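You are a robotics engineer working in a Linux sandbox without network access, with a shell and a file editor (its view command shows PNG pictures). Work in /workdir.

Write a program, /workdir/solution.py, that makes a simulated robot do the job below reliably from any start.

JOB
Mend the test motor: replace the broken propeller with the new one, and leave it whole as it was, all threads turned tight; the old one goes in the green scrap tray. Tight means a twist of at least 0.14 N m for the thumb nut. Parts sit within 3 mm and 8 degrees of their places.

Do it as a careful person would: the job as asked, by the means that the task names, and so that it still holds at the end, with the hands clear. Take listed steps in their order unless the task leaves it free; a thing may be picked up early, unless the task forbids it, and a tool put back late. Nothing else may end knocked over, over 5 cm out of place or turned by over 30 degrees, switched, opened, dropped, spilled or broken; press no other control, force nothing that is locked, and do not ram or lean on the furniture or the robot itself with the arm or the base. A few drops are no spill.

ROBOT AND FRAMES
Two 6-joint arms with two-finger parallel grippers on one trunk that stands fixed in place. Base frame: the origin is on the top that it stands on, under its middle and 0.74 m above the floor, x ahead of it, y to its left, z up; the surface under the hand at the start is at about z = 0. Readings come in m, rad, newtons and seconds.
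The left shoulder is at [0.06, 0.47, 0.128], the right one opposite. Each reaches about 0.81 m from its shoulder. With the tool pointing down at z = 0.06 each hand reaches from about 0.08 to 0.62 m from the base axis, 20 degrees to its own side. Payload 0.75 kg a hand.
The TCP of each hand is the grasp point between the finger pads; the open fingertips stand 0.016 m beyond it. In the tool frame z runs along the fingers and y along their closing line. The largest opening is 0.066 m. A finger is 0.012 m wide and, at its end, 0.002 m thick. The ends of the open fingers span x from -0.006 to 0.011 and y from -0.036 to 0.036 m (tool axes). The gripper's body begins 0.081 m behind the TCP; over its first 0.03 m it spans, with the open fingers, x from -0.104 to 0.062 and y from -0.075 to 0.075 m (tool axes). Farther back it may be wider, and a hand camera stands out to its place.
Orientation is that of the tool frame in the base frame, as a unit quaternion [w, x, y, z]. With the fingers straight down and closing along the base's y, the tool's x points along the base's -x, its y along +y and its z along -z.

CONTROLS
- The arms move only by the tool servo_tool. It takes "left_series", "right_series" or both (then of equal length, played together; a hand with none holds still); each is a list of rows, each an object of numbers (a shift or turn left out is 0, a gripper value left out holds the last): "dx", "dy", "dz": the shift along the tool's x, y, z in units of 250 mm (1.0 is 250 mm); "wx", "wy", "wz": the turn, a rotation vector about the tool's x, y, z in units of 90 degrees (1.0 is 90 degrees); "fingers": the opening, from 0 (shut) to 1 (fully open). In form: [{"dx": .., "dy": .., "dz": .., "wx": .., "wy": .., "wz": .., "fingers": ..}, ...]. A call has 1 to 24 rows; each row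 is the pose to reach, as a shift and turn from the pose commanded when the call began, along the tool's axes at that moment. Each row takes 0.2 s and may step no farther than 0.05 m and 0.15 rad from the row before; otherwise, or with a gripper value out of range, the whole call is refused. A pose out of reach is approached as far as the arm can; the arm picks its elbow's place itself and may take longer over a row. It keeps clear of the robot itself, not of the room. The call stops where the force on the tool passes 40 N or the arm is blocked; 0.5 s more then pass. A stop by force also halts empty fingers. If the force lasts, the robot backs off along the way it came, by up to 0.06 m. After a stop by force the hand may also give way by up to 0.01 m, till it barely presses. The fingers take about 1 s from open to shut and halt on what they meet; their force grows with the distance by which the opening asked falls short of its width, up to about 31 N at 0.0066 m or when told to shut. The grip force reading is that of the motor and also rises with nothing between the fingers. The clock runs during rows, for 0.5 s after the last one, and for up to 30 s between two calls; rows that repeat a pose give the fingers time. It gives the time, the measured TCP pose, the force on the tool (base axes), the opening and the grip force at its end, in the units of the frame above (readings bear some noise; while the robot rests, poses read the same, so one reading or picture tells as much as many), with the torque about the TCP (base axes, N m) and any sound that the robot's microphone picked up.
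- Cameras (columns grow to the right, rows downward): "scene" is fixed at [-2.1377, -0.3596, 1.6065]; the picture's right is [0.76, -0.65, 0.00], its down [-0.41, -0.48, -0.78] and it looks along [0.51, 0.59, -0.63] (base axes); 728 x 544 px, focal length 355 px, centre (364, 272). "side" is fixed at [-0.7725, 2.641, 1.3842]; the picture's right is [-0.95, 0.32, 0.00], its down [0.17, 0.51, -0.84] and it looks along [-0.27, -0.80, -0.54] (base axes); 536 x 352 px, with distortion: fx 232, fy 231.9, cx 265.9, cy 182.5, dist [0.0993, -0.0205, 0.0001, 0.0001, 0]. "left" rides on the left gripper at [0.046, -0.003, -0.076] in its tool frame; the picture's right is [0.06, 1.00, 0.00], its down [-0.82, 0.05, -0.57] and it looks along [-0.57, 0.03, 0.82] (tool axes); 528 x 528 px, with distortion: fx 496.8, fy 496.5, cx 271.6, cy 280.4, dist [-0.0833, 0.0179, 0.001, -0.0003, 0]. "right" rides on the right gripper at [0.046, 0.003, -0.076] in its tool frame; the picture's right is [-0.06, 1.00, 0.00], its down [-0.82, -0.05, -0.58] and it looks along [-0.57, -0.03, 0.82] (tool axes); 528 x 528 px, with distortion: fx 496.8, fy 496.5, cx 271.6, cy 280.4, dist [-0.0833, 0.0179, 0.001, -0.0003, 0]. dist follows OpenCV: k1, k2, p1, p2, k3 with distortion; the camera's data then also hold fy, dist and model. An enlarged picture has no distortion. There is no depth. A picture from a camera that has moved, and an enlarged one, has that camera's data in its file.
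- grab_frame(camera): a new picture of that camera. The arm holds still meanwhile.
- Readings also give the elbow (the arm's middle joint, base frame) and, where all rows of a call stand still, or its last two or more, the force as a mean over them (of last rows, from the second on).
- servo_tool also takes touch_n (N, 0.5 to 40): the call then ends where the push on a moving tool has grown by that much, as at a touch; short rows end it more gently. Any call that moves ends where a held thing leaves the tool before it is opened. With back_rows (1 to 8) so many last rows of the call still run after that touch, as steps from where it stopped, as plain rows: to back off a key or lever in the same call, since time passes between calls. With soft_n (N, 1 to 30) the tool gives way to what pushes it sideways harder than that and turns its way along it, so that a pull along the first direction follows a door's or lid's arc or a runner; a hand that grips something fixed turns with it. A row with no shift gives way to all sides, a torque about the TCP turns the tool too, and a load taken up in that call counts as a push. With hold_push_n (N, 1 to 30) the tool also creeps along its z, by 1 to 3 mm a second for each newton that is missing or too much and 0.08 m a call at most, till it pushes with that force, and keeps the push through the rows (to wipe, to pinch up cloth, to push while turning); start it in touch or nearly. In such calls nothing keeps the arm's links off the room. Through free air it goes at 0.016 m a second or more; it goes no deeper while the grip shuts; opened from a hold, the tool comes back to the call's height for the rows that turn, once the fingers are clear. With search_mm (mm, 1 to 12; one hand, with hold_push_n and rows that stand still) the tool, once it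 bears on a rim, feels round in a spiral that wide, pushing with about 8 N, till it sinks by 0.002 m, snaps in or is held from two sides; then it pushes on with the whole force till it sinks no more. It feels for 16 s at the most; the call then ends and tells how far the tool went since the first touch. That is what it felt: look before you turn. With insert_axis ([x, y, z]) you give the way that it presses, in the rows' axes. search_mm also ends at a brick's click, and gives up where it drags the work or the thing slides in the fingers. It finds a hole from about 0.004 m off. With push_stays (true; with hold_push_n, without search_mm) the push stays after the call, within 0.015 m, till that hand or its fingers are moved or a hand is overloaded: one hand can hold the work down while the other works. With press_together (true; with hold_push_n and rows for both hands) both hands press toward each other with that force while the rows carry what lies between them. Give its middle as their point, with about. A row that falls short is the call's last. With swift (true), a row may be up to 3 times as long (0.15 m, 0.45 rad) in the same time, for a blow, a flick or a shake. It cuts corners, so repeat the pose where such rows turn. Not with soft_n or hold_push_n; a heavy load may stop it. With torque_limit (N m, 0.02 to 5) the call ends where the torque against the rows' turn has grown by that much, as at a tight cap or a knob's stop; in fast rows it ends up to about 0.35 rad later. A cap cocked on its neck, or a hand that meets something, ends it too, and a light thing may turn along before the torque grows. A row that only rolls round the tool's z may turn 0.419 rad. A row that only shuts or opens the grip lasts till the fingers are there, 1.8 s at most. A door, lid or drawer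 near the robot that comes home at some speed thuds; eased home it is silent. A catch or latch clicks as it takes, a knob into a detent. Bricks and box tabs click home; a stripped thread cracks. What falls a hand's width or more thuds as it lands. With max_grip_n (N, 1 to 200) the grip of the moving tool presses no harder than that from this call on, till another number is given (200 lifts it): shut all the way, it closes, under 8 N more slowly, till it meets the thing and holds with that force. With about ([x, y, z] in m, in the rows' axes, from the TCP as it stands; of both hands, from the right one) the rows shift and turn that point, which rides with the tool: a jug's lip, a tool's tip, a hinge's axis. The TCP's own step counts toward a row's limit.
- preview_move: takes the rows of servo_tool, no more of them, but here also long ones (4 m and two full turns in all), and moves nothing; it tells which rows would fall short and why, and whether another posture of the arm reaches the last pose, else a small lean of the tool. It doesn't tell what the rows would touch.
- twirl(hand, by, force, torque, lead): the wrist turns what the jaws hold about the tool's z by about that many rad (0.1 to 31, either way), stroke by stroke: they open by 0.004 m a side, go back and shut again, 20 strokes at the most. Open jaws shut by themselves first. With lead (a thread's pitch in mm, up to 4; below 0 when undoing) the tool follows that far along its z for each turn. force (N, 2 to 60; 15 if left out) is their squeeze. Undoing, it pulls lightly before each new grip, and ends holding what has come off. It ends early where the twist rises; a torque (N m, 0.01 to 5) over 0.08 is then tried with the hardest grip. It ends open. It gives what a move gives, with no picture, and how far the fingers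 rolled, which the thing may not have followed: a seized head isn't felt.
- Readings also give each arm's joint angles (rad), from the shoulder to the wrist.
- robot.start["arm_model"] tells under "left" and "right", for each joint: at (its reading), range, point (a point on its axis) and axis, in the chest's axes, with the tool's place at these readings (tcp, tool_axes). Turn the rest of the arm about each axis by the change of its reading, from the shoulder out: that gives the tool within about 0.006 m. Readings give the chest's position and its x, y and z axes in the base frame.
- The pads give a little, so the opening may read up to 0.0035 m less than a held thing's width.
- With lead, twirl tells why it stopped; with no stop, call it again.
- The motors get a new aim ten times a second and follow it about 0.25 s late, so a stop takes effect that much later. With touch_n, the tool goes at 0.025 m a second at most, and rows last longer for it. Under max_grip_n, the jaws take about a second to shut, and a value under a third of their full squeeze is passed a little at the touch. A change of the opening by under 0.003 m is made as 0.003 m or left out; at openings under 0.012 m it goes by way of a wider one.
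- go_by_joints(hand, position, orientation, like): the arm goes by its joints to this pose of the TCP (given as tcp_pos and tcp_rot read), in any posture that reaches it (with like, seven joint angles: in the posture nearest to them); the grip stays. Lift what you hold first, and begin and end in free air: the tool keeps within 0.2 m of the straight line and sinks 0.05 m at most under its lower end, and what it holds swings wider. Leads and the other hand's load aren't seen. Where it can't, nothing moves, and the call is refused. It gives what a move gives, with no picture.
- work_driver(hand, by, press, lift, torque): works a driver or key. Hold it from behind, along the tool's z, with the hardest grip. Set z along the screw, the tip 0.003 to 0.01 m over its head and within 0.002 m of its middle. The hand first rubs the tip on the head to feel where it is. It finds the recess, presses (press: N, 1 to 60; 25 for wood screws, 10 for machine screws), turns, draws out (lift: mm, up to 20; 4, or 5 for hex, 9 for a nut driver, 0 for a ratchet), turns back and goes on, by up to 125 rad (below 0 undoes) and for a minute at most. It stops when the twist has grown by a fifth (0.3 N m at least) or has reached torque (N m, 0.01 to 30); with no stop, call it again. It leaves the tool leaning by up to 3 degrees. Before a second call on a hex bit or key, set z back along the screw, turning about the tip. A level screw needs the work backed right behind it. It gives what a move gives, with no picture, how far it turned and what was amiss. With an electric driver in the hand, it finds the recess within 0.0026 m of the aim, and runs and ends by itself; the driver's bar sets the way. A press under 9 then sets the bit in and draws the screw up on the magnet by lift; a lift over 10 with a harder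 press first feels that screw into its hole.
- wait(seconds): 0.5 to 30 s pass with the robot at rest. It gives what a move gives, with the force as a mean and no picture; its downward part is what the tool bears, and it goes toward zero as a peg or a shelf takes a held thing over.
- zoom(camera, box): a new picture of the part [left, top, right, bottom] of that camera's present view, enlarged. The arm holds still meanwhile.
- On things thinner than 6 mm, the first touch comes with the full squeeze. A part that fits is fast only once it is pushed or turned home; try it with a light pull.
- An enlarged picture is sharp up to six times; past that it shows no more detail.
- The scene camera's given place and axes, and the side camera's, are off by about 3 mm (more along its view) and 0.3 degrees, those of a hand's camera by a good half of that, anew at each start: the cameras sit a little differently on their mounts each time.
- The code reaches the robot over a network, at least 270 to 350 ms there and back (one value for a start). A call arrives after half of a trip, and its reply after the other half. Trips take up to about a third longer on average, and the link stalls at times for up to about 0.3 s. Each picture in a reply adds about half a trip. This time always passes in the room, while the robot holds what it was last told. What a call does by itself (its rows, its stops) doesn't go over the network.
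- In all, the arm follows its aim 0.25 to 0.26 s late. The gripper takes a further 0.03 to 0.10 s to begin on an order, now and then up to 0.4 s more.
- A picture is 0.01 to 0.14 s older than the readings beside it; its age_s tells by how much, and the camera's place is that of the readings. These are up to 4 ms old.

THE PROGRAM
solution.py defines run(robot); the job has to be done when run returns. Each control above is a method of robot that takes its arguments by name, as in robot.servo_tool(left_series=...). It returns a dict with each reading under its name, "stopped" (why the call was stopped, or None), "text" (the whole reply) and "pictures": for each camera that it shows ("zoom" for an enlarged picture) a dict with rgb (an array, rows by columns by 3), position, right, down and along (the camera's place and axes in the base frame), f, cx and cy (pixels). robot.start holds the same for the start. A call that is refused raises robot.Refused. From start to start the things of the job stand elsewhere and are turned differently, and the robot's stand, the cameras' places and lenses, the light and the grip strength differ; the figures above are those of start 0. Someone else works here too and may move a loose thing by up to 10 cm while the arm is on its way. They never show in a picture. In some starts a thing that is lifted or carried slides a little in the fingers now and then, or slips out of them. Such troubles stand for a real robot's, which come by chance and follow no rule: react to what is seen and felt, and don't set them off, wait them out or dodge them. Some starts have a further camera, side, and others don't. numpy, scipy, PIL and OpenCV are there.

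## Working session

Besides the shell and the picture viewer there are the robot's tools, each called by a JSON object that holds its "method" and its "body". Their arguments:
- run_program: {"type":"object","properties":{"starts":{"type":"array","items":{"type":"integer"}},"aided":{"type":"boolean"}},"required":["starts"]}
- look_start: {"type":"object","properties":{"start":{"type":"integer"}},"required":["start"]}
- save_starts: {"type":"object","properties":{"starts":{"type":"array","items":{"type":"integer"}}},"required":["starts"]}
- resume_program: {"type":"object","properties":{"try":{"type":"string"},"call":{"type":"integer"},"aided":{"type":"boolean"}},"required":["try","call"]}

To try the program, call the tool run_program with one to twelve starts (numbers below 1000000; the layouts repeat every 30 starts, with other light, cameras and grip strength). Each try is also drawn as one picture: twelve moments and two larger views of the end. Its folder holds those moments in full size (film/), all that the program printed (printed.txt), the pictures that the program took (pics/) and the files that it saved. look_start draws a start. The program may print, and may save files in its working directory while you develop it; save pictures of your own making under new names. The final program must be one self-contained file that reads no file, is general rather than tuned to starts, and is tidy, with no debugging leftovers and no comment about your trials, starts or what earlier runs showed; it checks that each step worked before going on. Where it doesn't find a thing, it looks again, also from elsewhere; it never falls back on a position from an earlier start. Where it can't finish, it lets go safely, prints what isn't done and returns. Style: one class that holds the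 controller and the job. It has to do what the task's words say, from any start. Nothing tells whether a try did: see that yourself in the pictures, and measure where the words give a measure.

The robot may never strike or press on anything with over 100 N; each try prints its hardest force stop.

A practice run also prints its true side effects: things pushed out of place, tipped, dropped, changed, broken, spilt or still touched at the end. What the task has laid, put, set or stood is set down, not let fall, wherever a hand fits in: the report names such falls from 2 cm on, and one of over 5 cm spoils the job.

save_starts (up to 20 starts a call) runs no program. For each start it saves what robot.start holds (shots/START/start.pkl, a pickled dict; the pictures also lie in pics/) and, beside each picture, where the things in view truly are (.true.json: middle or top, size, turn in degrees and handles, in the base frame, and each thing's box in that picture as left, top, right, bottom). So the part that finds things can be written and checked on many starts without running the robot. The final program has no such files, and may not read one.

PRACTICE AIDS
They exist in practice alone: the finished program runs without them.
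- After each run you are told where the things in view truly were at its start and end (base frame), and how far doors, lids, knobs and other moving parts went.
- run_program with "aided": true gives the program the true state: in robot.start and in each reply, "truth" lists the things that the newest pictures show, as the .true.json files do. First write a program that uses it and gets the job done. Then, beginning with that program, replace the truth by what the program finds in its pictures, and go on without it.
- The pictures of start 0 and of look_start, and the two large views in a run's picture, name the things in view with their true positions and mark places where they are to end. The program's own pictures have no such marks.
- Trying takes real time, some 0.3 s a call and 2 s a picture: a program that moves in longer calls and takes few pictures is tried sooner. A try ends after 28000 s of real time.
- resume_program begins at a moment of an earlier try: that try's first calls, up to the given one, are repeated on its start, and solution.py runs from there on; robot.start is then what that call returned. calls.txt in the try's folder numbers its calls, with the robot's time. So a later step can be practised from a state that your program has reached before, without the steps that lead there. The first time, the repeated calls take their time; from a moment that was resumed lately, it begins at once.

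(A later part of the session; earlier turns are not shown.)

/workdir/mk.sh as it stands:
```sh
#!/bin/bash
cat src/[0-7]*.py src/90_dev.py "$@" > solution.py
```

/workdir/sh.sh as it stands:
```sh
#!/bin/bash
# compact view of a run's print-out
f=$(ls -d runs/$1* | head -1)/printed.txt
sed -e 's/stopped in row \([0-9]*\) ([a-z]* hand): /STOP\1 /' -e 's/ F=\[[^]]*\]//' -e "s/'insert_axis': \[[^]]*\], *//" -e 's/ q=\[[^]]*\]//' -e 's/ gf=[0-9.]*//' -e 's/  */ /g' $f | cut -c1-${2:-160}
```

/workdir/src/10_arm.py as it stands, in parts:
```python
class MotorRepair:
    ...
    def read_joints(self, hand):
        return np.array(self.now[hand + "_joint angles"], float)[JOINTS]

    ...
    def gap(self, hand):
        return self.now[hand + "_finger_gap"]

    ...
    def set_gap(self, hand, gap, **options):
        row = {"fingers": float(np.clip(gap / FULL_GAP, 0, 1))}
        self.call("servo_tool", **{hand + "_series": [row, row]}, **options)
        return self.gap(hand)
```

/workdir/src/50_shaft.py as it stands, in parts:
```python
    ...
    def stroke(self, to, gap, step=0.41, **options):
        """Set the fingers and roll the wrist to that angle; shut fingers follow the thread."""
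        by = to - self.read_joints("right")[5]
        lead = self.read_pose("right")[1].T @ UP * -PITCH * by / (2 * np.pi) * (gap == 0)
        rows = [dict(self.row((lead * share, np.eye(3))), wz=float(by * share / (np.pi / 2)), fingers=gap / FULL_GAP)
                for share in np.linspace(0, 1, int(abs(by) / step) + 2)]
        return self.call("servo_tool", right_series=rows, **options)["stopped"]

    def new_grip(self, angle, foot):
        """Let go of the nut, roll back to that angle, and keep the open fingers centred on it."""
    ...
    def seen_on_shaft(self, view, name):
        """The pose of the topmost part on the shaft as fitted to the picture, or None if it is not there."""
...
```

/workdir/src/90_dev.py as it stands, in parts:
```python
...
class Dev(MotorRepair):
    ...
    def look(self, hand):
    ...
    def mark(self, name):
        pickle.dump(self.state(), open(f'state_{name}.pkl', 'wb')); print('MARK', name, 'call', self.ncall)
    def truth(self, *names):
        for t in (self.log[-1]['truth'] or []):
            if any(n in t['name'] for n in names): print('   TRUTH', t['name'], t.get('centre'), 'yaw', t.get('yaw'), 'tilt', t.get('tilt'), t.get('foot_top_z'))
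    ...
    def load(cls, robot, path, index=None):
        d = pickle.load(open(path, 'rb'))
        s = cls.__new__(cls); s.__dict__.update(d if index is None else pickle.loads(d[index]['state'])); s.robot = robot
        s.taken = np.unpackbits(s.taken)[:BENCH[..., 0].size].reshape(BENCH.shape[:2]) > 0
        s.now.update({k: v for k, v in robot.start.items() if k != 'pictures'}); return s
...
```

```bash
cd /workdir; cat > x12.py <<'E'
def experiment(robot):
    j=Dev.load(robot,'/workdir/runs/025_start0/state_down.pkl'); h='right'; S=j.stand
    def see(angle):
        v=j.new_grip(angle,0.132); j.truth('nut','washer','new','plate'); p=j.seen_on_shaft(v,'nut'); print('   NUT',p and (p[0]-j.stand)*1000)
    for lim in (0.12,0.2,0.2,0.3):
        j.stroke(1.3,0,step=0.06,max_grip_n=200,torque_limit=lim); see(0.5)
        j.mark('t%d'%j.ncall)
    j.set_gap(h,0)
    for i in range(14):
        r=j.robot.servo_tool(right_series=[dict(wz=-0.05/(np.pi/2))]); j.now.update(r); j.ncall+=1
        print('   j7 %.3f Tz %.2f gap %.1f'%(j.read_joints(h)[5],r['right_torque'][2],j.gap(h)*1000))
        if i%3==2: j.look(h); j.truth('nut')
E
./mk.sh x12.py
```

```text
(no output)
```

{"method": "resume_program", "body": {"try": "025_start0", "call": 248, "aided": true}}

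```text
start 0: the program ran to its end; ended at 648 s after 43 calls; force stops 1, the hardest at 40 N; side effects: none; picture: runs/026_start0/film.png
truly, at the start (base frame, m): drive plate middle [0.39, -0.04, 0.111], turned -90.0 degrees; new propeller middle [0.262, -0.224, 0.03], turned 34.0 degrees; spinner cone middle [0.39, -0.04, 0.154], turned -90.0 degrees; broken propeller middle [0.39, -0.033, 0.119], turned -90.0 degrees; scrap top [0.35, 0.19, 0.004], turned -90.0 degrees; peg block middle [0.262, -0.224, 0.016], turned 34.0 degrees; green scrap tray middle [0.35, 0.19, 0.018], turned -90.0 degrees; motor test stand middle [0.39, -0.04, 0.079], turned -90.0 degrees; receiver pack middle [0.32, 0.36, 0.015], turned -86.0 degrees; leaflet middle [0.609, -0.009, 0.133], turned -92.0 degrees; radio receiver middle [0.44, 0.36, 0.01], turned -93.0 degrees
truly, at the end (base frame, m): drive plate middle [0.367, -0.042, 0.111], turned -98.0 degrees; new propeller middle [0.367, -0.042, 0.119], turned -117.0 degrees; prop washer middle [0.367, -0.042, 0.129], turned 127.0 degrees; spinner cone middle [0.219, -0.058, 0.026], turned -99.0 degrees; broken propeller middle [0.345, 0.191, 0.01], turned 2.0 degrees; scrap top [0.35, 0.19, 0.004], turned -90.0 degrees; motor test stand middle [0.367, -0.042, 0.079], turned -69.0 degrees; leaflet middle [0.609, -0.009, 0.133], turned -92.0 degrees; peg block middle [0.261, -0.225, 0.016], turned 34.0 degrees; green scrap tray middle [0.35, 0.19, 0.018], turned -90.0 degrees; receiver pack middle [0.32, 0.36, 0.015], turned -86.0 degrees; clamp bar middle [0.26, 0.49, 0.022], turned -90.0 degrees; radio receiver middle [0.44, 0.36, 0.01], turned -93.0 degrees; small parts board middle [0.26, 0.572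, 0.012], turned -90.0 degrees; radio bay middle [0.42, 0.57, 0.041], turned -90.0 degrees
1712] Tz=-0.05 gap=40.1 gf=0.0 j7=0.513 stops so far: 1, the hardest at 40 N
#267 [618] servo r2  p=[  1.1  -0.6 147.4] r=[-0.3  0.5 21.8] F=[6.9, 8.2, 1.4] q=[ 919  737  721  -19 1699] Tz=0.07 gap=40.1 gf=0.1 j7=0.52 stops so far: 1, the hardest at 40 N
#268 [619] servo r2  p=[ -0.3  -1.1 150.5] r=[-0.3  0.8 21.8] F=[-3.1, -3.1, -2.7] q=[ 919  738  709  -16 1715] Tz=-0.07 gap=40.1 gf=0.1 j7=0.52 stops so far: 1, the hardest at 40 N
   TRUTH drive plate [0.367, -0.042, 0.111] yaw -98.0 tilt 0 [0.108, 0.113]
   TRUTH new propeller [0.367, -0.042, 0.119] yaw -117.0 tilt 0 [0.113, 0.125]
   TRUTH prop washer [0.367, -0.042, 0.129] yaw 127.0 tilt 0 [0.125, 0.132]
   fit_part nut 3 70
   fit_part nut 3 64
   fit_part nut 2 64
   fit_part nut 1 67
   fit_part nut 1 77
   fit_part nut 2 83
   NUT None
MARK t268 call 268
#269 [624] servo r15 {'max_grip_n': 200, 'torque_limit': 0.3} p=[  0.8   1.2 158. ] r=[  0.3   0.5 -21.9] F=[-0.5, 0.0, -0.3] q=[ 918  741  678  -10 1728] Tz=0.03 gap=0.0 gf=24.5 j7=1.283 stops so far: 1, the hardest at 40 N
#270 [627] servo r3  p=[  0.5   0.8 157.4] r=[ 0.3  0.5 21.7] F=[1.6, 1.1, 1.7] q=[ 918  743  677  -10 1731] Tz=-0.03 gap=40.1 gf=0.0 j7=0.522 stops so far: 1, the hardest at 40 N
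#271 look 3
   track 9 70 [ 3.53  0.56  3.83 -0.36  1.83 -1.05]
#272 [629] servo r2  p=[  0.    0.3 151.8] r=[ 0.1  0.8 22.1] F=[2.0, 2.5, 1.2] q=[ 918  741  700  -10 1717] Tz=-0.01 gap=40.1 gf=0.1 j7=0.515 stops so far: 1, the hardest at 40 N
   TRUTH drive plate [0.367, -0.042, 0.111] yaw -98.0 tilt 0 [0.108, 0.113]
   TRUTH new propeller [0.367, -0.042, 0.119] yaw -117.0 tilt 0 [0.113, 0.125]
   TRUTH prop washer [0.367, -0.042, 0.129] yaw 127.0 tilt 0 [0.125, 0.132]
   fit_part nut 3 67
   fit_part nut 3 62
   fit_part nut 4 62
   fit_part nut 4 62
   fit_part nut 2 76
   fit_part nut 1 78
   NUT None
MARK t272 call 272
#273 [631] servo r2  p=[  0.5   0.5 150.4] r=[ 0.2  0.8 22.1] F=[3.1, 5.0, 2.6] q=[ 917  741  703  -10 1711] Tz=-0.03 gap=0.0 gf=24.0 j7=0.515 stops so far: 1, the hardest at 40 N
   j7 0.466 Tz -0.08 gap 0.0
   j7 0.417 Tz -0.08 gap 0.0
   j7 0.367 Tz -0.06 gap 0.0
#277 look 4
   j7 0.312 Tz -0.03 gap 0.0
   j7 0.264 Tz -0.08 gap 0.0
   j7 0.218 Tz -0.04 gap 0.0
#281 look 5
   j7 0.168 Tz -0.05 gap 0.0
   j7 0.119 Tz -0.11 gap 0.0
   j7 0.070 Tz -0.07 gap 0.0
#285 look 6
   j7 0.019 Tz -0.08 gap 0.0
   j7 -0.030 Tz -0.06 gap 0.0
   j7 -0.080 Tz -0.04 gap 0.0
#289 look 7
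   j7 -0.133 Tz -0.08 gap 0.0
   j7 -0.182 Tz -0.07 gap 0.0
```

```bash
cd /workdir; ./sh.sh 026 190 | grep -v "fit_part\|track" | head -150
```

```text
#249 [587] servo r6 {'max_grip_n': 200, 'torque_limit': 0.12} p=[ 15.8 7. 140.7] r=[ -0.3 -1.2 -22.9] Tz=-0.08 gap=0.0 j7=1.293 stops so far: 1, the hardest at 40 N
#250 [590] servo r3 p=[ 15.2 5.4 135.4] r=[-1.3 -0.6 22.2] Tz=-0.03 gap=40.1 j7=0.506 stops so far: 1, the hardest at 40 N
#251 look 0
#252 [592] servo r4 p=[ 0.5 2.6 157.6] r=[ 0.1 -0.9 23.1] Tz=0.03 gap=40.1 j7=0.504 stops so far: 1, the hardest at 40 N
#253 [593] servo r2 p=[ -0.7 0.9 155.3] r=[-0.1 -0.6 22.7] Tz=0.08 gap=40.1 j7=0.511 stops so far: 1, the hardest at 40 N
#254 [595] servo r2 p=[ -0.9 0.7 154.1] r=[-0.3 -0.5 22.5] Tz=0.05 gap=40.1 j7=0.515 stops so far: 1, the hardest at 40 N
 TRUTH drive plate [0.367, -0.042, 0.111] yaw -98.0 tilt 0 [0.108, 0.113]
 TRUTH new propeller [0.367, -0.042, 0.119] yaw -118.0 tilt 0 [0.113, 0.125]
 TRUTH prop washer [0.367, -0.042, 0.129] yaw 126.0 tilt 0 [0.125, 0.132]
 NUT None
MARK t254 call 254
#255 [599] servo r15 {'max_grip_n': 200, 'torque_limit': 0.2} p=[ -1.6 -1.8 154.2] r=[ -0.4 -0.7 -22.5] Tz=0.08 gap=0.0 j7=1.299 stops so far: 1, the hardest at 40 N
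#256 [602] servo r3 p=[ -1.6 -1.9 153.7] r=[-0.7 -0.4 21.9] Tz=-0.03 gap=40.1 j7=0.524 stops so far: 1, the hardest at 40 N
#257 look 1
#258 [603] servo r2 p=[ -0. 0.3 151.9] r=[-0.3 -1.1 22.6] Tz=-0.05 gap=40.1 j7=0.513 stops so far: 1, the hardest at 40 N
 TRUTH drive plate [0.367, -0.042, 0.111] yaw -98.0 tilt 0 [0.108, 0.113]
 TRUTH new propeller [0.367, -0.042, 0.119] yaw -117.0 tilt 0 [0.113, 0.125]
 TRUTH prop washer [0.367, -0.042, 0.129] yaw 127.0 tilt 0 [0.125, 0.132]
 NUT None
MARK t258 call 258
#259 [608] servo r15 {'max_grip_n': 200, 'torque_limit': 0.2} p=[ 0.3 1.3 155.6] r=[ 0.6 -1.2 -21.7] Tz=0.04 gap=0.0 j7=1.288 stops so far: 1, the hardest at 40 N
#260 [610] servo r3 p=[ -0.7 0.4 154.8] r=[-0.1 -1. 22.1] Tz=-0.05 gap=40.1 j7=0.524 stops so far: 1, the hardest at 40 N
#261 look 2
#262 [612] servo r2 p=[ -0.6 0.5 155. ] r=[ 0. -1.1 22.7] Tz=-0.08 gap=40.1 j7=0.513 stops so far: 1, the hardest at 40 N
#263 [613] servo r2 p=[ 1.2 0.1 151.4] r=[-0.3 -1.4 22.7] Tz=0.02 gap=40.1 j7=0.513 stops so far: 1, the hardest at 40 N
#264 [614] servo r2 p=[ -1.1 -0.4 147.3] r=[-0.4 0.8 22.2] Tz=0.07 gap=40.1 j7=0.517 stops so far: 1, the hardest at 40 N
#265 [616] servo r2 p=[ 1.7 -0.7 147.7] r=[-0.5 0.4 21.8] Tz=0.04 gap=40.1 j7=0.52 stops so far: 1, the hardest at 40 N
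#266 [617] servo r2 p=[ -1.2 -0.5 147.8] r=[-0.2 1.2 22.3] Tz=-0.05 gap=40.1 j7=0.513 stops so far: 1, the hardest at 40 N
#267 [618] servo r2 p=[ 1.1 -0.6 147.4] r=[-0.3 0.5 21.8] Tz=0.07 gap=40.1 j7=0.52 stops so far: 1, the hardest at 40 N
#268 [619] servo r2 p=[ -0.3 -1.1 150.5] r=[-0.3 0.8 21.8] Tz=-0.07 gap=40.1 j7=0.52 stops so far: 1, the hardest at 40 N
 TRUTH drive plate [0.367, -0.042, 0.111] yaw -98.0 tilt 0 [0.108, 0.113]
 TRUTH new propeller [0.367, -0.042, 0.119] yaw -117.0 tilt 0 [0.113, 0.125]
 TRUTH prop washer [0.367, -0.042, 0.129] yaw 127.0 tilt 0 [0.125, 0.132]
 NUT None
MARK t268 call 268
#269 [624] servo r15 {'max_grip_n': 200, 'torque_limit': 0.3} p=[ 0.8 1.2 158. ] r=[ 0.3 0.5 -21.9] Tz=0.03 gap=0.0 j7=1.283 stops so far: 1, the hardest at 40 N
#270 [627] servo r3 p=[ 0.5 0.8 157.4] r=[ 0.3 0.5 21.7] Tz=-0.03 gap=40.1 j7=0.522 stops so far: 1, the hardest at 40 N
#271 look 3
#272 [629] servo r2 p=[ 0. 0.3 151.8] r=[ 0.1 0.8 22.1] Tz=-0.01 gap=40.1 j7=0.515 stops so far: 1, the hardest at 40 N
 TRUTH drive plate [0.367, -0.042, 0.111] yaw -98.0 tilt 0 [0.108, 0.113]
 TRUTH new propeller [0.367, -0.042, 0.119] yaw -117.0 tilt 0 [0.113, 0.125]
 TRUTH prop washer [0.367, -0.042, 0.129] yaw 127.0 tilt 0 [0.125, 0.132]
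 NUT None
MARK t272 call 272
#273 [631] servo r2 p=[ 0.5 0.5 150.4] r=[ 0.2 0.8 22.1] Tz=-0.03 gap=0.0 j7=0.515 stops so far: 1, the hardest at 40 N
 j7 0.466 Tz -0.08 gap 0.0
 j7 0.417 Tz -0.08 gap 0.0
 j7 0.367 Tz -0.06 gap 0.0
#277 look 4
 j7 0.312 Tz -0.03 gap 0.0
 j7 0.264 Tz -0.08 gap 0.0
 j7 0.218 Tz -0.04 gap 0.0
#281 look 5
 j7 0.168 Tz -0.05 gap 0.0
 j7 0.119 Tz -0.11 gap 0.0
 j7 0.070 Tz -0.07 gap 0.0
#285 look 6
 j7 0.019 Tz -0.08 gap 0.0
 j7 -0.030 Tz -0.06 gap 0.0
 j7 -0.080 Tz -0.04 gap 0.0
#289 look 7
 j7 -0.133 Tz -0.08 gap 0.0
 j7 -0.182 Tz -0.07 gap 0.0
```

```bash
cd /workdir; ls; wc -l src/*; cat mk.sh sh.sh sub.py
```

```text
an1.py
an2.py
ba0.py
ba1.py
ba2.py
ba3.py
col.py
crop.py
e1.py
e2.py
e3.py
kin.py
lay.py
lib0.py
mk.sh
mont.py
off.py
pics
plot.py
runs
sh.sh
shots
showlog.py
solution.py
src
start0
sub.py
t1.py
t2.py
t3.py
t4.py
t5.py
t6.py
tab.py
v
vis.py
x1.py
x10.py
x11.py
x12.py
x2.py
x3.py
x4.py
x5.py
x6.py
x7.py
x8.py
x9.py
  130 src/00_head.py
  208 src/10_arm.py
  269 src/20_see.py
  148 src/30_parts.py
  160 src/40_bench.py
  154 src/50_shaft.py
   32 src/60_job.py
   63 src/90_dev.py
 1164 total
#!/bin/bash
cat src/[0-7]*.py src/90_dev.py "$@" > solution.py
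#!/bin/bash
# compact view of a run's print-out
f=$(ls -d runs/$1* | head -1)/printed.txt
sed -e 's/stopped in row \([0-9]*\) ([a-z]* hand): /STOP\1 /' -e 's/ F=\[[^]]*\]//' -e "s/'insert_axis': \[[^]]*\], *//" -e 's/ q=\[[^]]*\]//' -e 's/ gf=[0-9.]*//' -e 's/  */ /g' $f | cut -c1-${2:-160}
def sub(path,a,b):
    path='/workdir/src/'+path; s=open(path).read(); assert s.count(a)==1,(path,a,s.count(a)); open(path,'w').write(s.replace(a,b))
```

```bash
cd /workdir; cat src/00_head.py src/10_arm.py
```

```text
"""Replace the broken propeller of the test motor.

The stack on the shaft is, from below: drive plate, propeller, washer, thumb
nut, spinner cone. The right hand takes it apart and builds it up again; the
left hand carries the old propeller to the scrap tray.

The arms' readings are off by millimetres and degrees, so every fine step is
guided by the hand's camera: an edge model of the test stand gives the hand's
true pose, and edge models of the parts give their places on the bench and in
the fingers. A pose is a pair (position, rotation matrix). Positions are in the
base frame, anchored at the stand.
"""
import cv2
import numpy as np
from scipy.spatial.transform import Rotation

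UP = np.array([0.0, 0.0, 1.0])
DOWN = np.diag([-1.0, 1.0, -1.0])           # fingers down, closing along y
JOINTS = [0, 1, 3, 4, 5, 6]                 # the six live joints of the readings
PLAY = np.array([4.5, 11, 2.5, 2.3, 1, 5]) * 1e-3   # rad by which friction makes a joint trail
UPPER_ARM, WALL = 0.3, 0.55                 # a wall runs this far to the right of the test stand
FULL_GAP = 0.066
TIP = 0.016                                 # fingertips beyond the TCP

# The camera on the right hand (the left one is its mirror image) and the
# outline of the open fingers, in the tool frame.
CAMERA_AT = np.array([0.0464, 0.0028, -0.0755])
CAMERA_AXES = np.array([[-0.0598, 0.9982, 0.0], [-0.8167, -0.0489, -0.575], [-0.5739, -0.0344, 0.8182]])
FINGER_LINES = np.array([
    [8.5, -32.8, 16, -2.0, -32.8, 16], [-1.4, -33, 16, -7.7, -33, -20], [8.65, -35, 16, 11.1, -50, -4],
    [8.5, 32.5, 16, -2.0, 32.5, 16], [-2.1, 33, 16, -7.8, 33, -20], [8.65, 35, 16, 10.95, 50, -4],
]).reshape(6, 2, 3) * 1e-3

# The stand, about the foot of its shaft: (half x, half y, bottom, top, bevel).
BASE = (0.0552, 0.0703, 0.0017, 0.018, 0.0025)
FLANGE = (0.028, 0.028, 0.0603, 0.0639, 0.0008)
BELL_R, BELL_LOW, BELL_HIGH = 0.021, 0.0722, 0.096
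PLATE_R, PLATE_LOW, PLATE_HIGH = 0.0211, 0.108, 0.113
SHAFT_R, SHAFT_TOP = 0.004, 0.157
CONE_SEAT = 0.129
CONE_Z = np.array([0, 6, 11, 17, 23, 29, 35, 40, 45, 48, 51]) * 1e-3
CONE_R = np.array([21, 21.05, 21, 20.7, 19.9, 18.2, 15.8, 13.3, 10, 7.3, 3.8]) * 1e-3

GREY, ORANGE, RED, BLUE, YELLOW = range(5)  # channels in which edges are sought

# The parts. A part's frame stands in the middle of its foot; a propeller's blades lie along its x.
RADIUS = {"cone": 0.021, "nut": 0.0132, "washer": 0.0129, "old": 0.0119, "new": 0.0119}
HEIGHT = {"cone": 0.052, "nut": 0.012, "washer": 0.007, "old": 0.012, "new": 0.012}
SEAT = {"cone": CONE_SEAT, "nut": 0.132, "washer": 0.125, "old": PLATE_HIGH, "new": PLATE_HIGH}
CHANNEL = {"cone": RED, "nut": YELLOW, "washer": BLUE, "old": ORANGE, "new": ORANGE}
TITLE = {"cone": "spinner cone", "nut": "thumb nut", "washer": "washer",
         "old": "broken propeller", "new": "new propeller"}
PROPELLERS = ("old", "new")
BORE_R, BLADE, NECK = 0.0044, 0.115, 0.003
BLADE_ROOT = np.array([                     # along a blade: radius, half width, height of the upper edge
    [16, 23, 30, 37, 44, 51, 58, 65], [7, 8.2, 9.3, 10, 10.5, 11, 11.3, 11.1], [10.3, 10.4, 10.4, 9.8, 9.1, 8.3, 7.9, 7.7],
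]) * 1e-3
PEG_LEVEL = 0.024                           # the new propeller's foot on its block
TRAY = np.array([0.28, 0.11, 0.035])

GRIP = (np.array([0.0025, 0, 0.0182]), DOWN)    # a part in the fingers: the tips end just above its foot
NUT_GRIP = (np.array([0, 0, 0.0195]), DOWN)     # the nut on the axis that the wrist rolls about
CARRY = 0.19                                # TCP height at which a held part clears the shaft
PITCH, THREAD = 0.00125, 0.008              # of the nut: its lead, and its way from loose to home
SWEEP = 2.8                                 # the wrist rolls this far to either side

# The map of the bench: the x and y of its cells.
CELL = 0.0015
BENCH = np.stack(np.meshgrid(np.arange(0.03, 0.62, CELL), np.arange(-0.62, 0.5, CELL), indexing="ij"), -1)


def turn(vector):
    return Rotation.from_rotvec(vector).as_matrix()


def turn_of(matrix):
    return Rotation.from_matrix(matrix).as_rotvec()


def unit(v):
    return v / (np.linalg.norm(v, axis=-1, keepdims=True) + 1e-12)


def square_up(matrix):
    u, _, vt = np.linalg.svd(np.asarray(matrix, float))
    return u @ vt


def upright(yaw):
    """Fingers straight down, turned by yaw about the vertical."""
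    return turn(UP * yaw) @ DOWN


def yaw_of(axes):
    """The hand's turn about the vertical, in the range through which its wrist rolls."""
    return (np.arctan2(-axes[0, 1], axes[1, 1]) + 2.3) % (2 * np.pi) - 2.3


def raised(pose, by):
    return pose[0] + UP * by, pose[1]


def chain(a, b):
    return a[0] + a[1] @ b[0], a[1] @ b[1]


def invert(a):
    return -a[1].T @ a[0], a[1].T


def nudge(pose, step, pivot):
    """The pose shifted by step[:3] and turned by step[3:] about the pivot."""
    r = turn(step[3:])
    return r @ (pose[0] - pivot) + pivot + step[:3], r @ pose[1]


def gap_between(a, b):
    """The shift and turn that lead from pose a to pose b."""
    return np.r_[b[0] - a[0], turn_of(b[1] @ a[1].T)]


def ring(radius, z, n=24):
    a = np.arange(n) * 2 * np.pi / n
    return np.c_[radius * np.cos(a), radius * np.sin(a), np.full(n, z)]


def corners(hx, hy, low, high):
    return np.array([[a * hx, b * hy, z] for a in (-1, 1) for b in (-1, 1) for z in (low, high)])


class MotorRepair:
    """The controller of both arms and the job itself."""

    def __init__(self, robot):
        self.robot = robot
        self.now = dict(robot.start)
        self.chest = np.array(self.now["chest position"], float)
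        self.model = self.now["arm_model"]
        self.play, self.given_mount, self.mount = {}, {}, {}
        self.error, self.doubt, self.rest = {}, {}, {}
        for hand, side in (("right", 1), ("left", -1)):
            self.play[hand] = np.zeros(6)
            self.given_mount[hand] = chain(invert(self.read_pose(hand)),
                                           self.camera_pose(self.now["pictures"][hand]))
            axes = CAMERA_AXES * np.outer([side, 1, 1], [1, side, 1])
            self.mount[hand] = (CAMERA_AT * [1, side, 1], square_up(axes.T))
            # The error of the readings: six joint offsets and a shift, and what these leave over.
            self.error[hand] = np.zeros(9)
            self.doubt[hand] = np.diag([0.01, 0.01, 0.012, 0.04, 0.04, 0.04, 0.004, 0.004, 0.004]) ** 2
            self.rest[hand] = np.zeros(6)
        self.stand = None
        self.on_shaft = ["old", "washer", "nut", "cone"]
        self.held = {"right": None, "left": None}   # the part in each hand
        self.grip = {}                              # its pose in the tool frame
        self.place = {}                             # where each loose thing was last
        self.taken = np.zeros(BENCH.shape[:2], bool)
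        self.calibrated = set()

    # ------------------------------------------------------------------ kinematics

    def forward(self, hand, q):
        """The TCP's pose at these joint angles, and its Jacobian."""
        m = self.model[hand]
        rot, shift, axes, points = np.eye(3), self.chest, [], []
        for angle, j in zip(q, JOINTS):
            axis, point = unit(np.array(m["axis"][j])), np.array(m["point"][j])
            axes.append(rot @ axis)
            points.append(rot @ point + shift)
            step = cv2.Rodrigues(axis * (angle - m["at"][j]))[0]
            shift, rot = shift + rot @ (point - step @ point), rot @ step
        tcp = rot @ m["tcp"] + shift
        jacobian = np.vstack([np.cross(axes, tcp - np.array(points)).T, np.array(axes).T])
        return (tcp, rot @ square_up(np.array(m["tool_axes"]).T)), jacobian

    def inverse(self, hand, pose, q):
        """The joint angles near q that give the pose, and whether they are well within reach."""
        weight = np.array([1, 1, 1, 0.2, 0.2, 0.2])
        limits = np.array(self.model[hand]["range"])[JOINTS] + [0.03, -0.03]
        limits[0, 1], limits[2, 0] = 1.31, 0.2      # clear of the mast, and the elbow not quite straight
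        for _ in range(30):
            reached, jacobian = self.forward(hand, q)
            miss = gap_between(reached, pose) * weight
            if np.linalg.norm(miss) < 2e-5:
                return q, True
            jacobian = jacobian * weight[:, None]
            step = np.linalg.solve(jacobian.T @ jacobian + 1e-6 * np.eye(6), jacobian.T @ miss)
            q = np.clip(q + step / max(1, np.abs(step).max() / 0.3), *limits.T)
        return q, False

    def read_joints(self, hand):
        return np.array(self.now[hand + "_joint angles"], float)[JOINTS]

    def read_pose(self, hand):
        """The pose as read; the joints give its turn more finely than the quaternion does."""
        return np.array(self.now[hand + "_tcp_pos"], float), self.forward(hand, self.read_joints(hand))[0][1]

    def joints(self, hand):
        return self.inverse(hand, self.read_pose(hand), self.read_joints(hand))[0]

    def gap(self, hand):
        return self.now[hand + "_finger_gap"]

    def error_basis(self, hand, q):
        return np.c_[self.forward(hand, q)[1], np.eye(6)[:, :3]]

    def corrected(self, hand, pose, q):
        """Where the hand truly is when it reads this pose."""
        return nudge(pose, self.error_basis(hand, q) @ self.error[hand] + self.rest[hand], pose[0])

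    def pose(self, hand):
        return self.corrected(hand, self.read_pose(hand), self.read_joints(hand))

    def learn_error(self, hand, read, true):
        """Take in one measurement of the true pose (a Kalman step)."""
        basis, seen = self.error_basis(hand, self.read_joints(hand)), gap_between(read, true)
        noise = np.diag([0.0015] * 3 + [0.006] * 3) ** 2
        doubt = self.doubt[hand]
        gain = doubt @ basis.T @ np.linalg.inv(basis @ doubt @ basis.T + noise)
        self.error[hand] = self.error[hand] + gain @ (seen - basis @ self.error[hand])
        self.doubt[hand] = doubt - gain @ basis @ doubt + np.diag([0.001] * 6 + [0.0005] * 3) ** 2
        self.rest[hand] = seen - basis @ self.error[hand]

    def joints_for(self, hand, pose, q):
        """The joint readings at which the hand truly has this pose, and whether it is within reach."""
        for _ in range(2):
            error = self.error_basis(hand, q) @ self.error[hand] + self.rest[hand]
            q, fine = self.inverse(hand, nudge(pose, -error, pose[0]), q)
        elbow = self.model[hand]["point"][1][1] + UPPER_ARM * np.sin(q[0]) * np.sin(q[1])
        return q, fine and (self.stand is None or elbow > self.stand[1] - WALL + 0.045)

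    def reaches(self, hand, pose):
        q = self.read_joints(hand)
        q[5] += yaw_of(self.pose(hand)[1]) - yaw_of(pose[1])
        return self.joints_for(hand, pose, q)[1]

    # ---------------------------------------------------------------------- motion

    def call(self, name, **arguments):
        reply = getattr(self.robot, name)(**arguments)
        self.now.update(reply)
        return reply

    @staticmethod
    def row(pose):
        shift, spin = pose[0] / 0.25, turn_of(pose[1]) / (np.pi / 2)
        return dict(zip(("dx", "dy", "dz", "wx", "wy", "wz"), map(float, np.r_[shift, spin])))

    def follow(self, hand, path, gap=None, **options):
        """Run through joint angles, leading each joint by the play that its friction takes up."""
        q, play = self.joints(hand), self.play[hand]
        begin, rows = invert(self.forward(hand, q + play)[0]), []
        for goal in path:
            share = np.clip(np.abs(goal - q) / (0.15 * PLAY) - 0.4, 0, 1)
            play, q = play + (np.sign(goal - q) * PLAY - play) * share, goal
            rows.append(self.row(chain(begin, self.forward(hand, q + play)[0])))
        if gap is not None:
            rows = [dict(row, fingers=float(np.clip(gap / FULL_GAP, 0, 1))) for row in rows]
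        stopped = self.call("servo_tool", **{hand + "_series": rows}, **options)["stopped"]
        self.play[hand] = np.zeros(6) if stopped else play
        return stopped

    def line(self, hand, poses, speed):
        """Joint angles, one set a row, along straight lines through the true poses."""
        q, here, path = self.joints(hand), self.pose(hand), []
        for there in poses:
            step = gap_between(here, there)
            count = int(max(np.linalg.norm(step[:3]) / (0.2 * speed), np.linalg.norm(step[3:]) / 0.12)) + 1
            for k in range(1, count + 1):
                q, fine = self.joints_for(hand, nudge(here, step * k / count, here[0]), q)
                path.append(q)
            if not fine:
                raise RuntimeError(f"the {hand} hand cannot reach {np.round(there[0], 3)}")
            here = there
        return path

    def move(self, hand, *poses, speed=0.14, gap=None):
        """Go through free air."""
        for ways in (poses, poses[-1:]):
            path = self.line(hand, ways, speed)
            for first in range(0, len(path), 24):
                if self.follow(hand, path[first:first + 24], gap):
                    raise RuntimeError(f"the {hand} hand met something on its way")
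            if np.linalg.norm(self.pose(hand)[0] - poses[-1][0]) < 0.013:
                return
        raise RuntimeError(f"the {hand} hand fell short of {np.round(poses[-1][0], 3)}")

    def highest(self, hand, place, axes):
        """The pose at this place, or as little below it as is within reach and clear of the stand; else None."""
        near = self.stand is not None and np.hypot(*(place - self.stand)[:2]) < 0.145
        for z in np.arange(place[2], CARRY - 0.012 if near else 0.1, -0.005):
            if self.reaches(hand, (np.r_[place[:2], z], axes)):
                return np.r_[place[:2], z], axes
        return None

    def travel(self, hand, goal, gap=None):
        """Go to a pose by way of the carrying height."""
        here, ways = self.pose(hand), []
        for share in np.linspace(0, 1, 5):
            place = here[0] + (goal[0] - here[0]) * share
            yaw = yaw_of(here[1]) + (yaw_of(goal[1]) - yaw_of(here[1])) * share
            ways.append(self.highest(hand, np.r_[place[:2], max(place[2], CARRY)], upright(yaw)))
        self.move(hand, *filter(None, ways), goal, gap=gap)

    def settle(self, hand, pose, sideways=0.001, upward=0.0015, tries=8):
        """Work the hand up to a pose close by. Elbow and wrist do the fine part: they have little friction."""
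        for attempt in range(tries + 1):
            miss = gap_between(self.pose(hand), pose)
            tilted = np.hypot(*miss[3:5]) > 0.022
            if np.hypot(*miss[:2]) < sideways and abs(miss[2]) < upward and abs(miss[5]) < 0.02 and not tilted:
                return True
            if attempt == tries:
                return False
            miss[2] *= abs(miss[2]) > upward
            if tilted or np.hypot(*miss[:2]) > 0.004 or abs(miss[2]) > 0.008:
                path = self.line(hand, [(self.pose(hand)[0] + miss[:3], pose[1])], 0.05)
            else:
                q = self.joints(hand)
                q[2:] += 0.7 * np.linalg.solve(self.forward(hand, q)[1][[0, 1, 2, 5], 2:], miss[[0, 1, 2, 5]])
                path = [q]
            self.follow(hand, path + path[-1:])

    def shift(self, hand, steps, **options):
        """Rows along the base's axes from the pose commanded last, for moves in touch."""
        axes = self.read_pose(hand)[1]
        rows = [self.row((axes.T @ step, np.eye(3))) for step in steps]
        before = self.joints(hand)
        reply = self.call("servo_tool", **{hand + "_series": rows}, **options)
        moved = self.joints(hand) - before
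        self.play[hand] = np.where(np.abs(moved) > 0.004, np.sign(moved) * PLAY, self.play[hand])
        if reply["stopped"]:
            self.play[hand] = np.zeros(6)
        return reply["stopped"]

    def set_gap(self, hand, gap, **options):
        row = {"fingers": float(np.clip(gap / FULL_GAP, 0, 1))}
        self.call("servo_tool", **{hand + "_series": [row, row]}, **options)
        return self.gap(hand)
```

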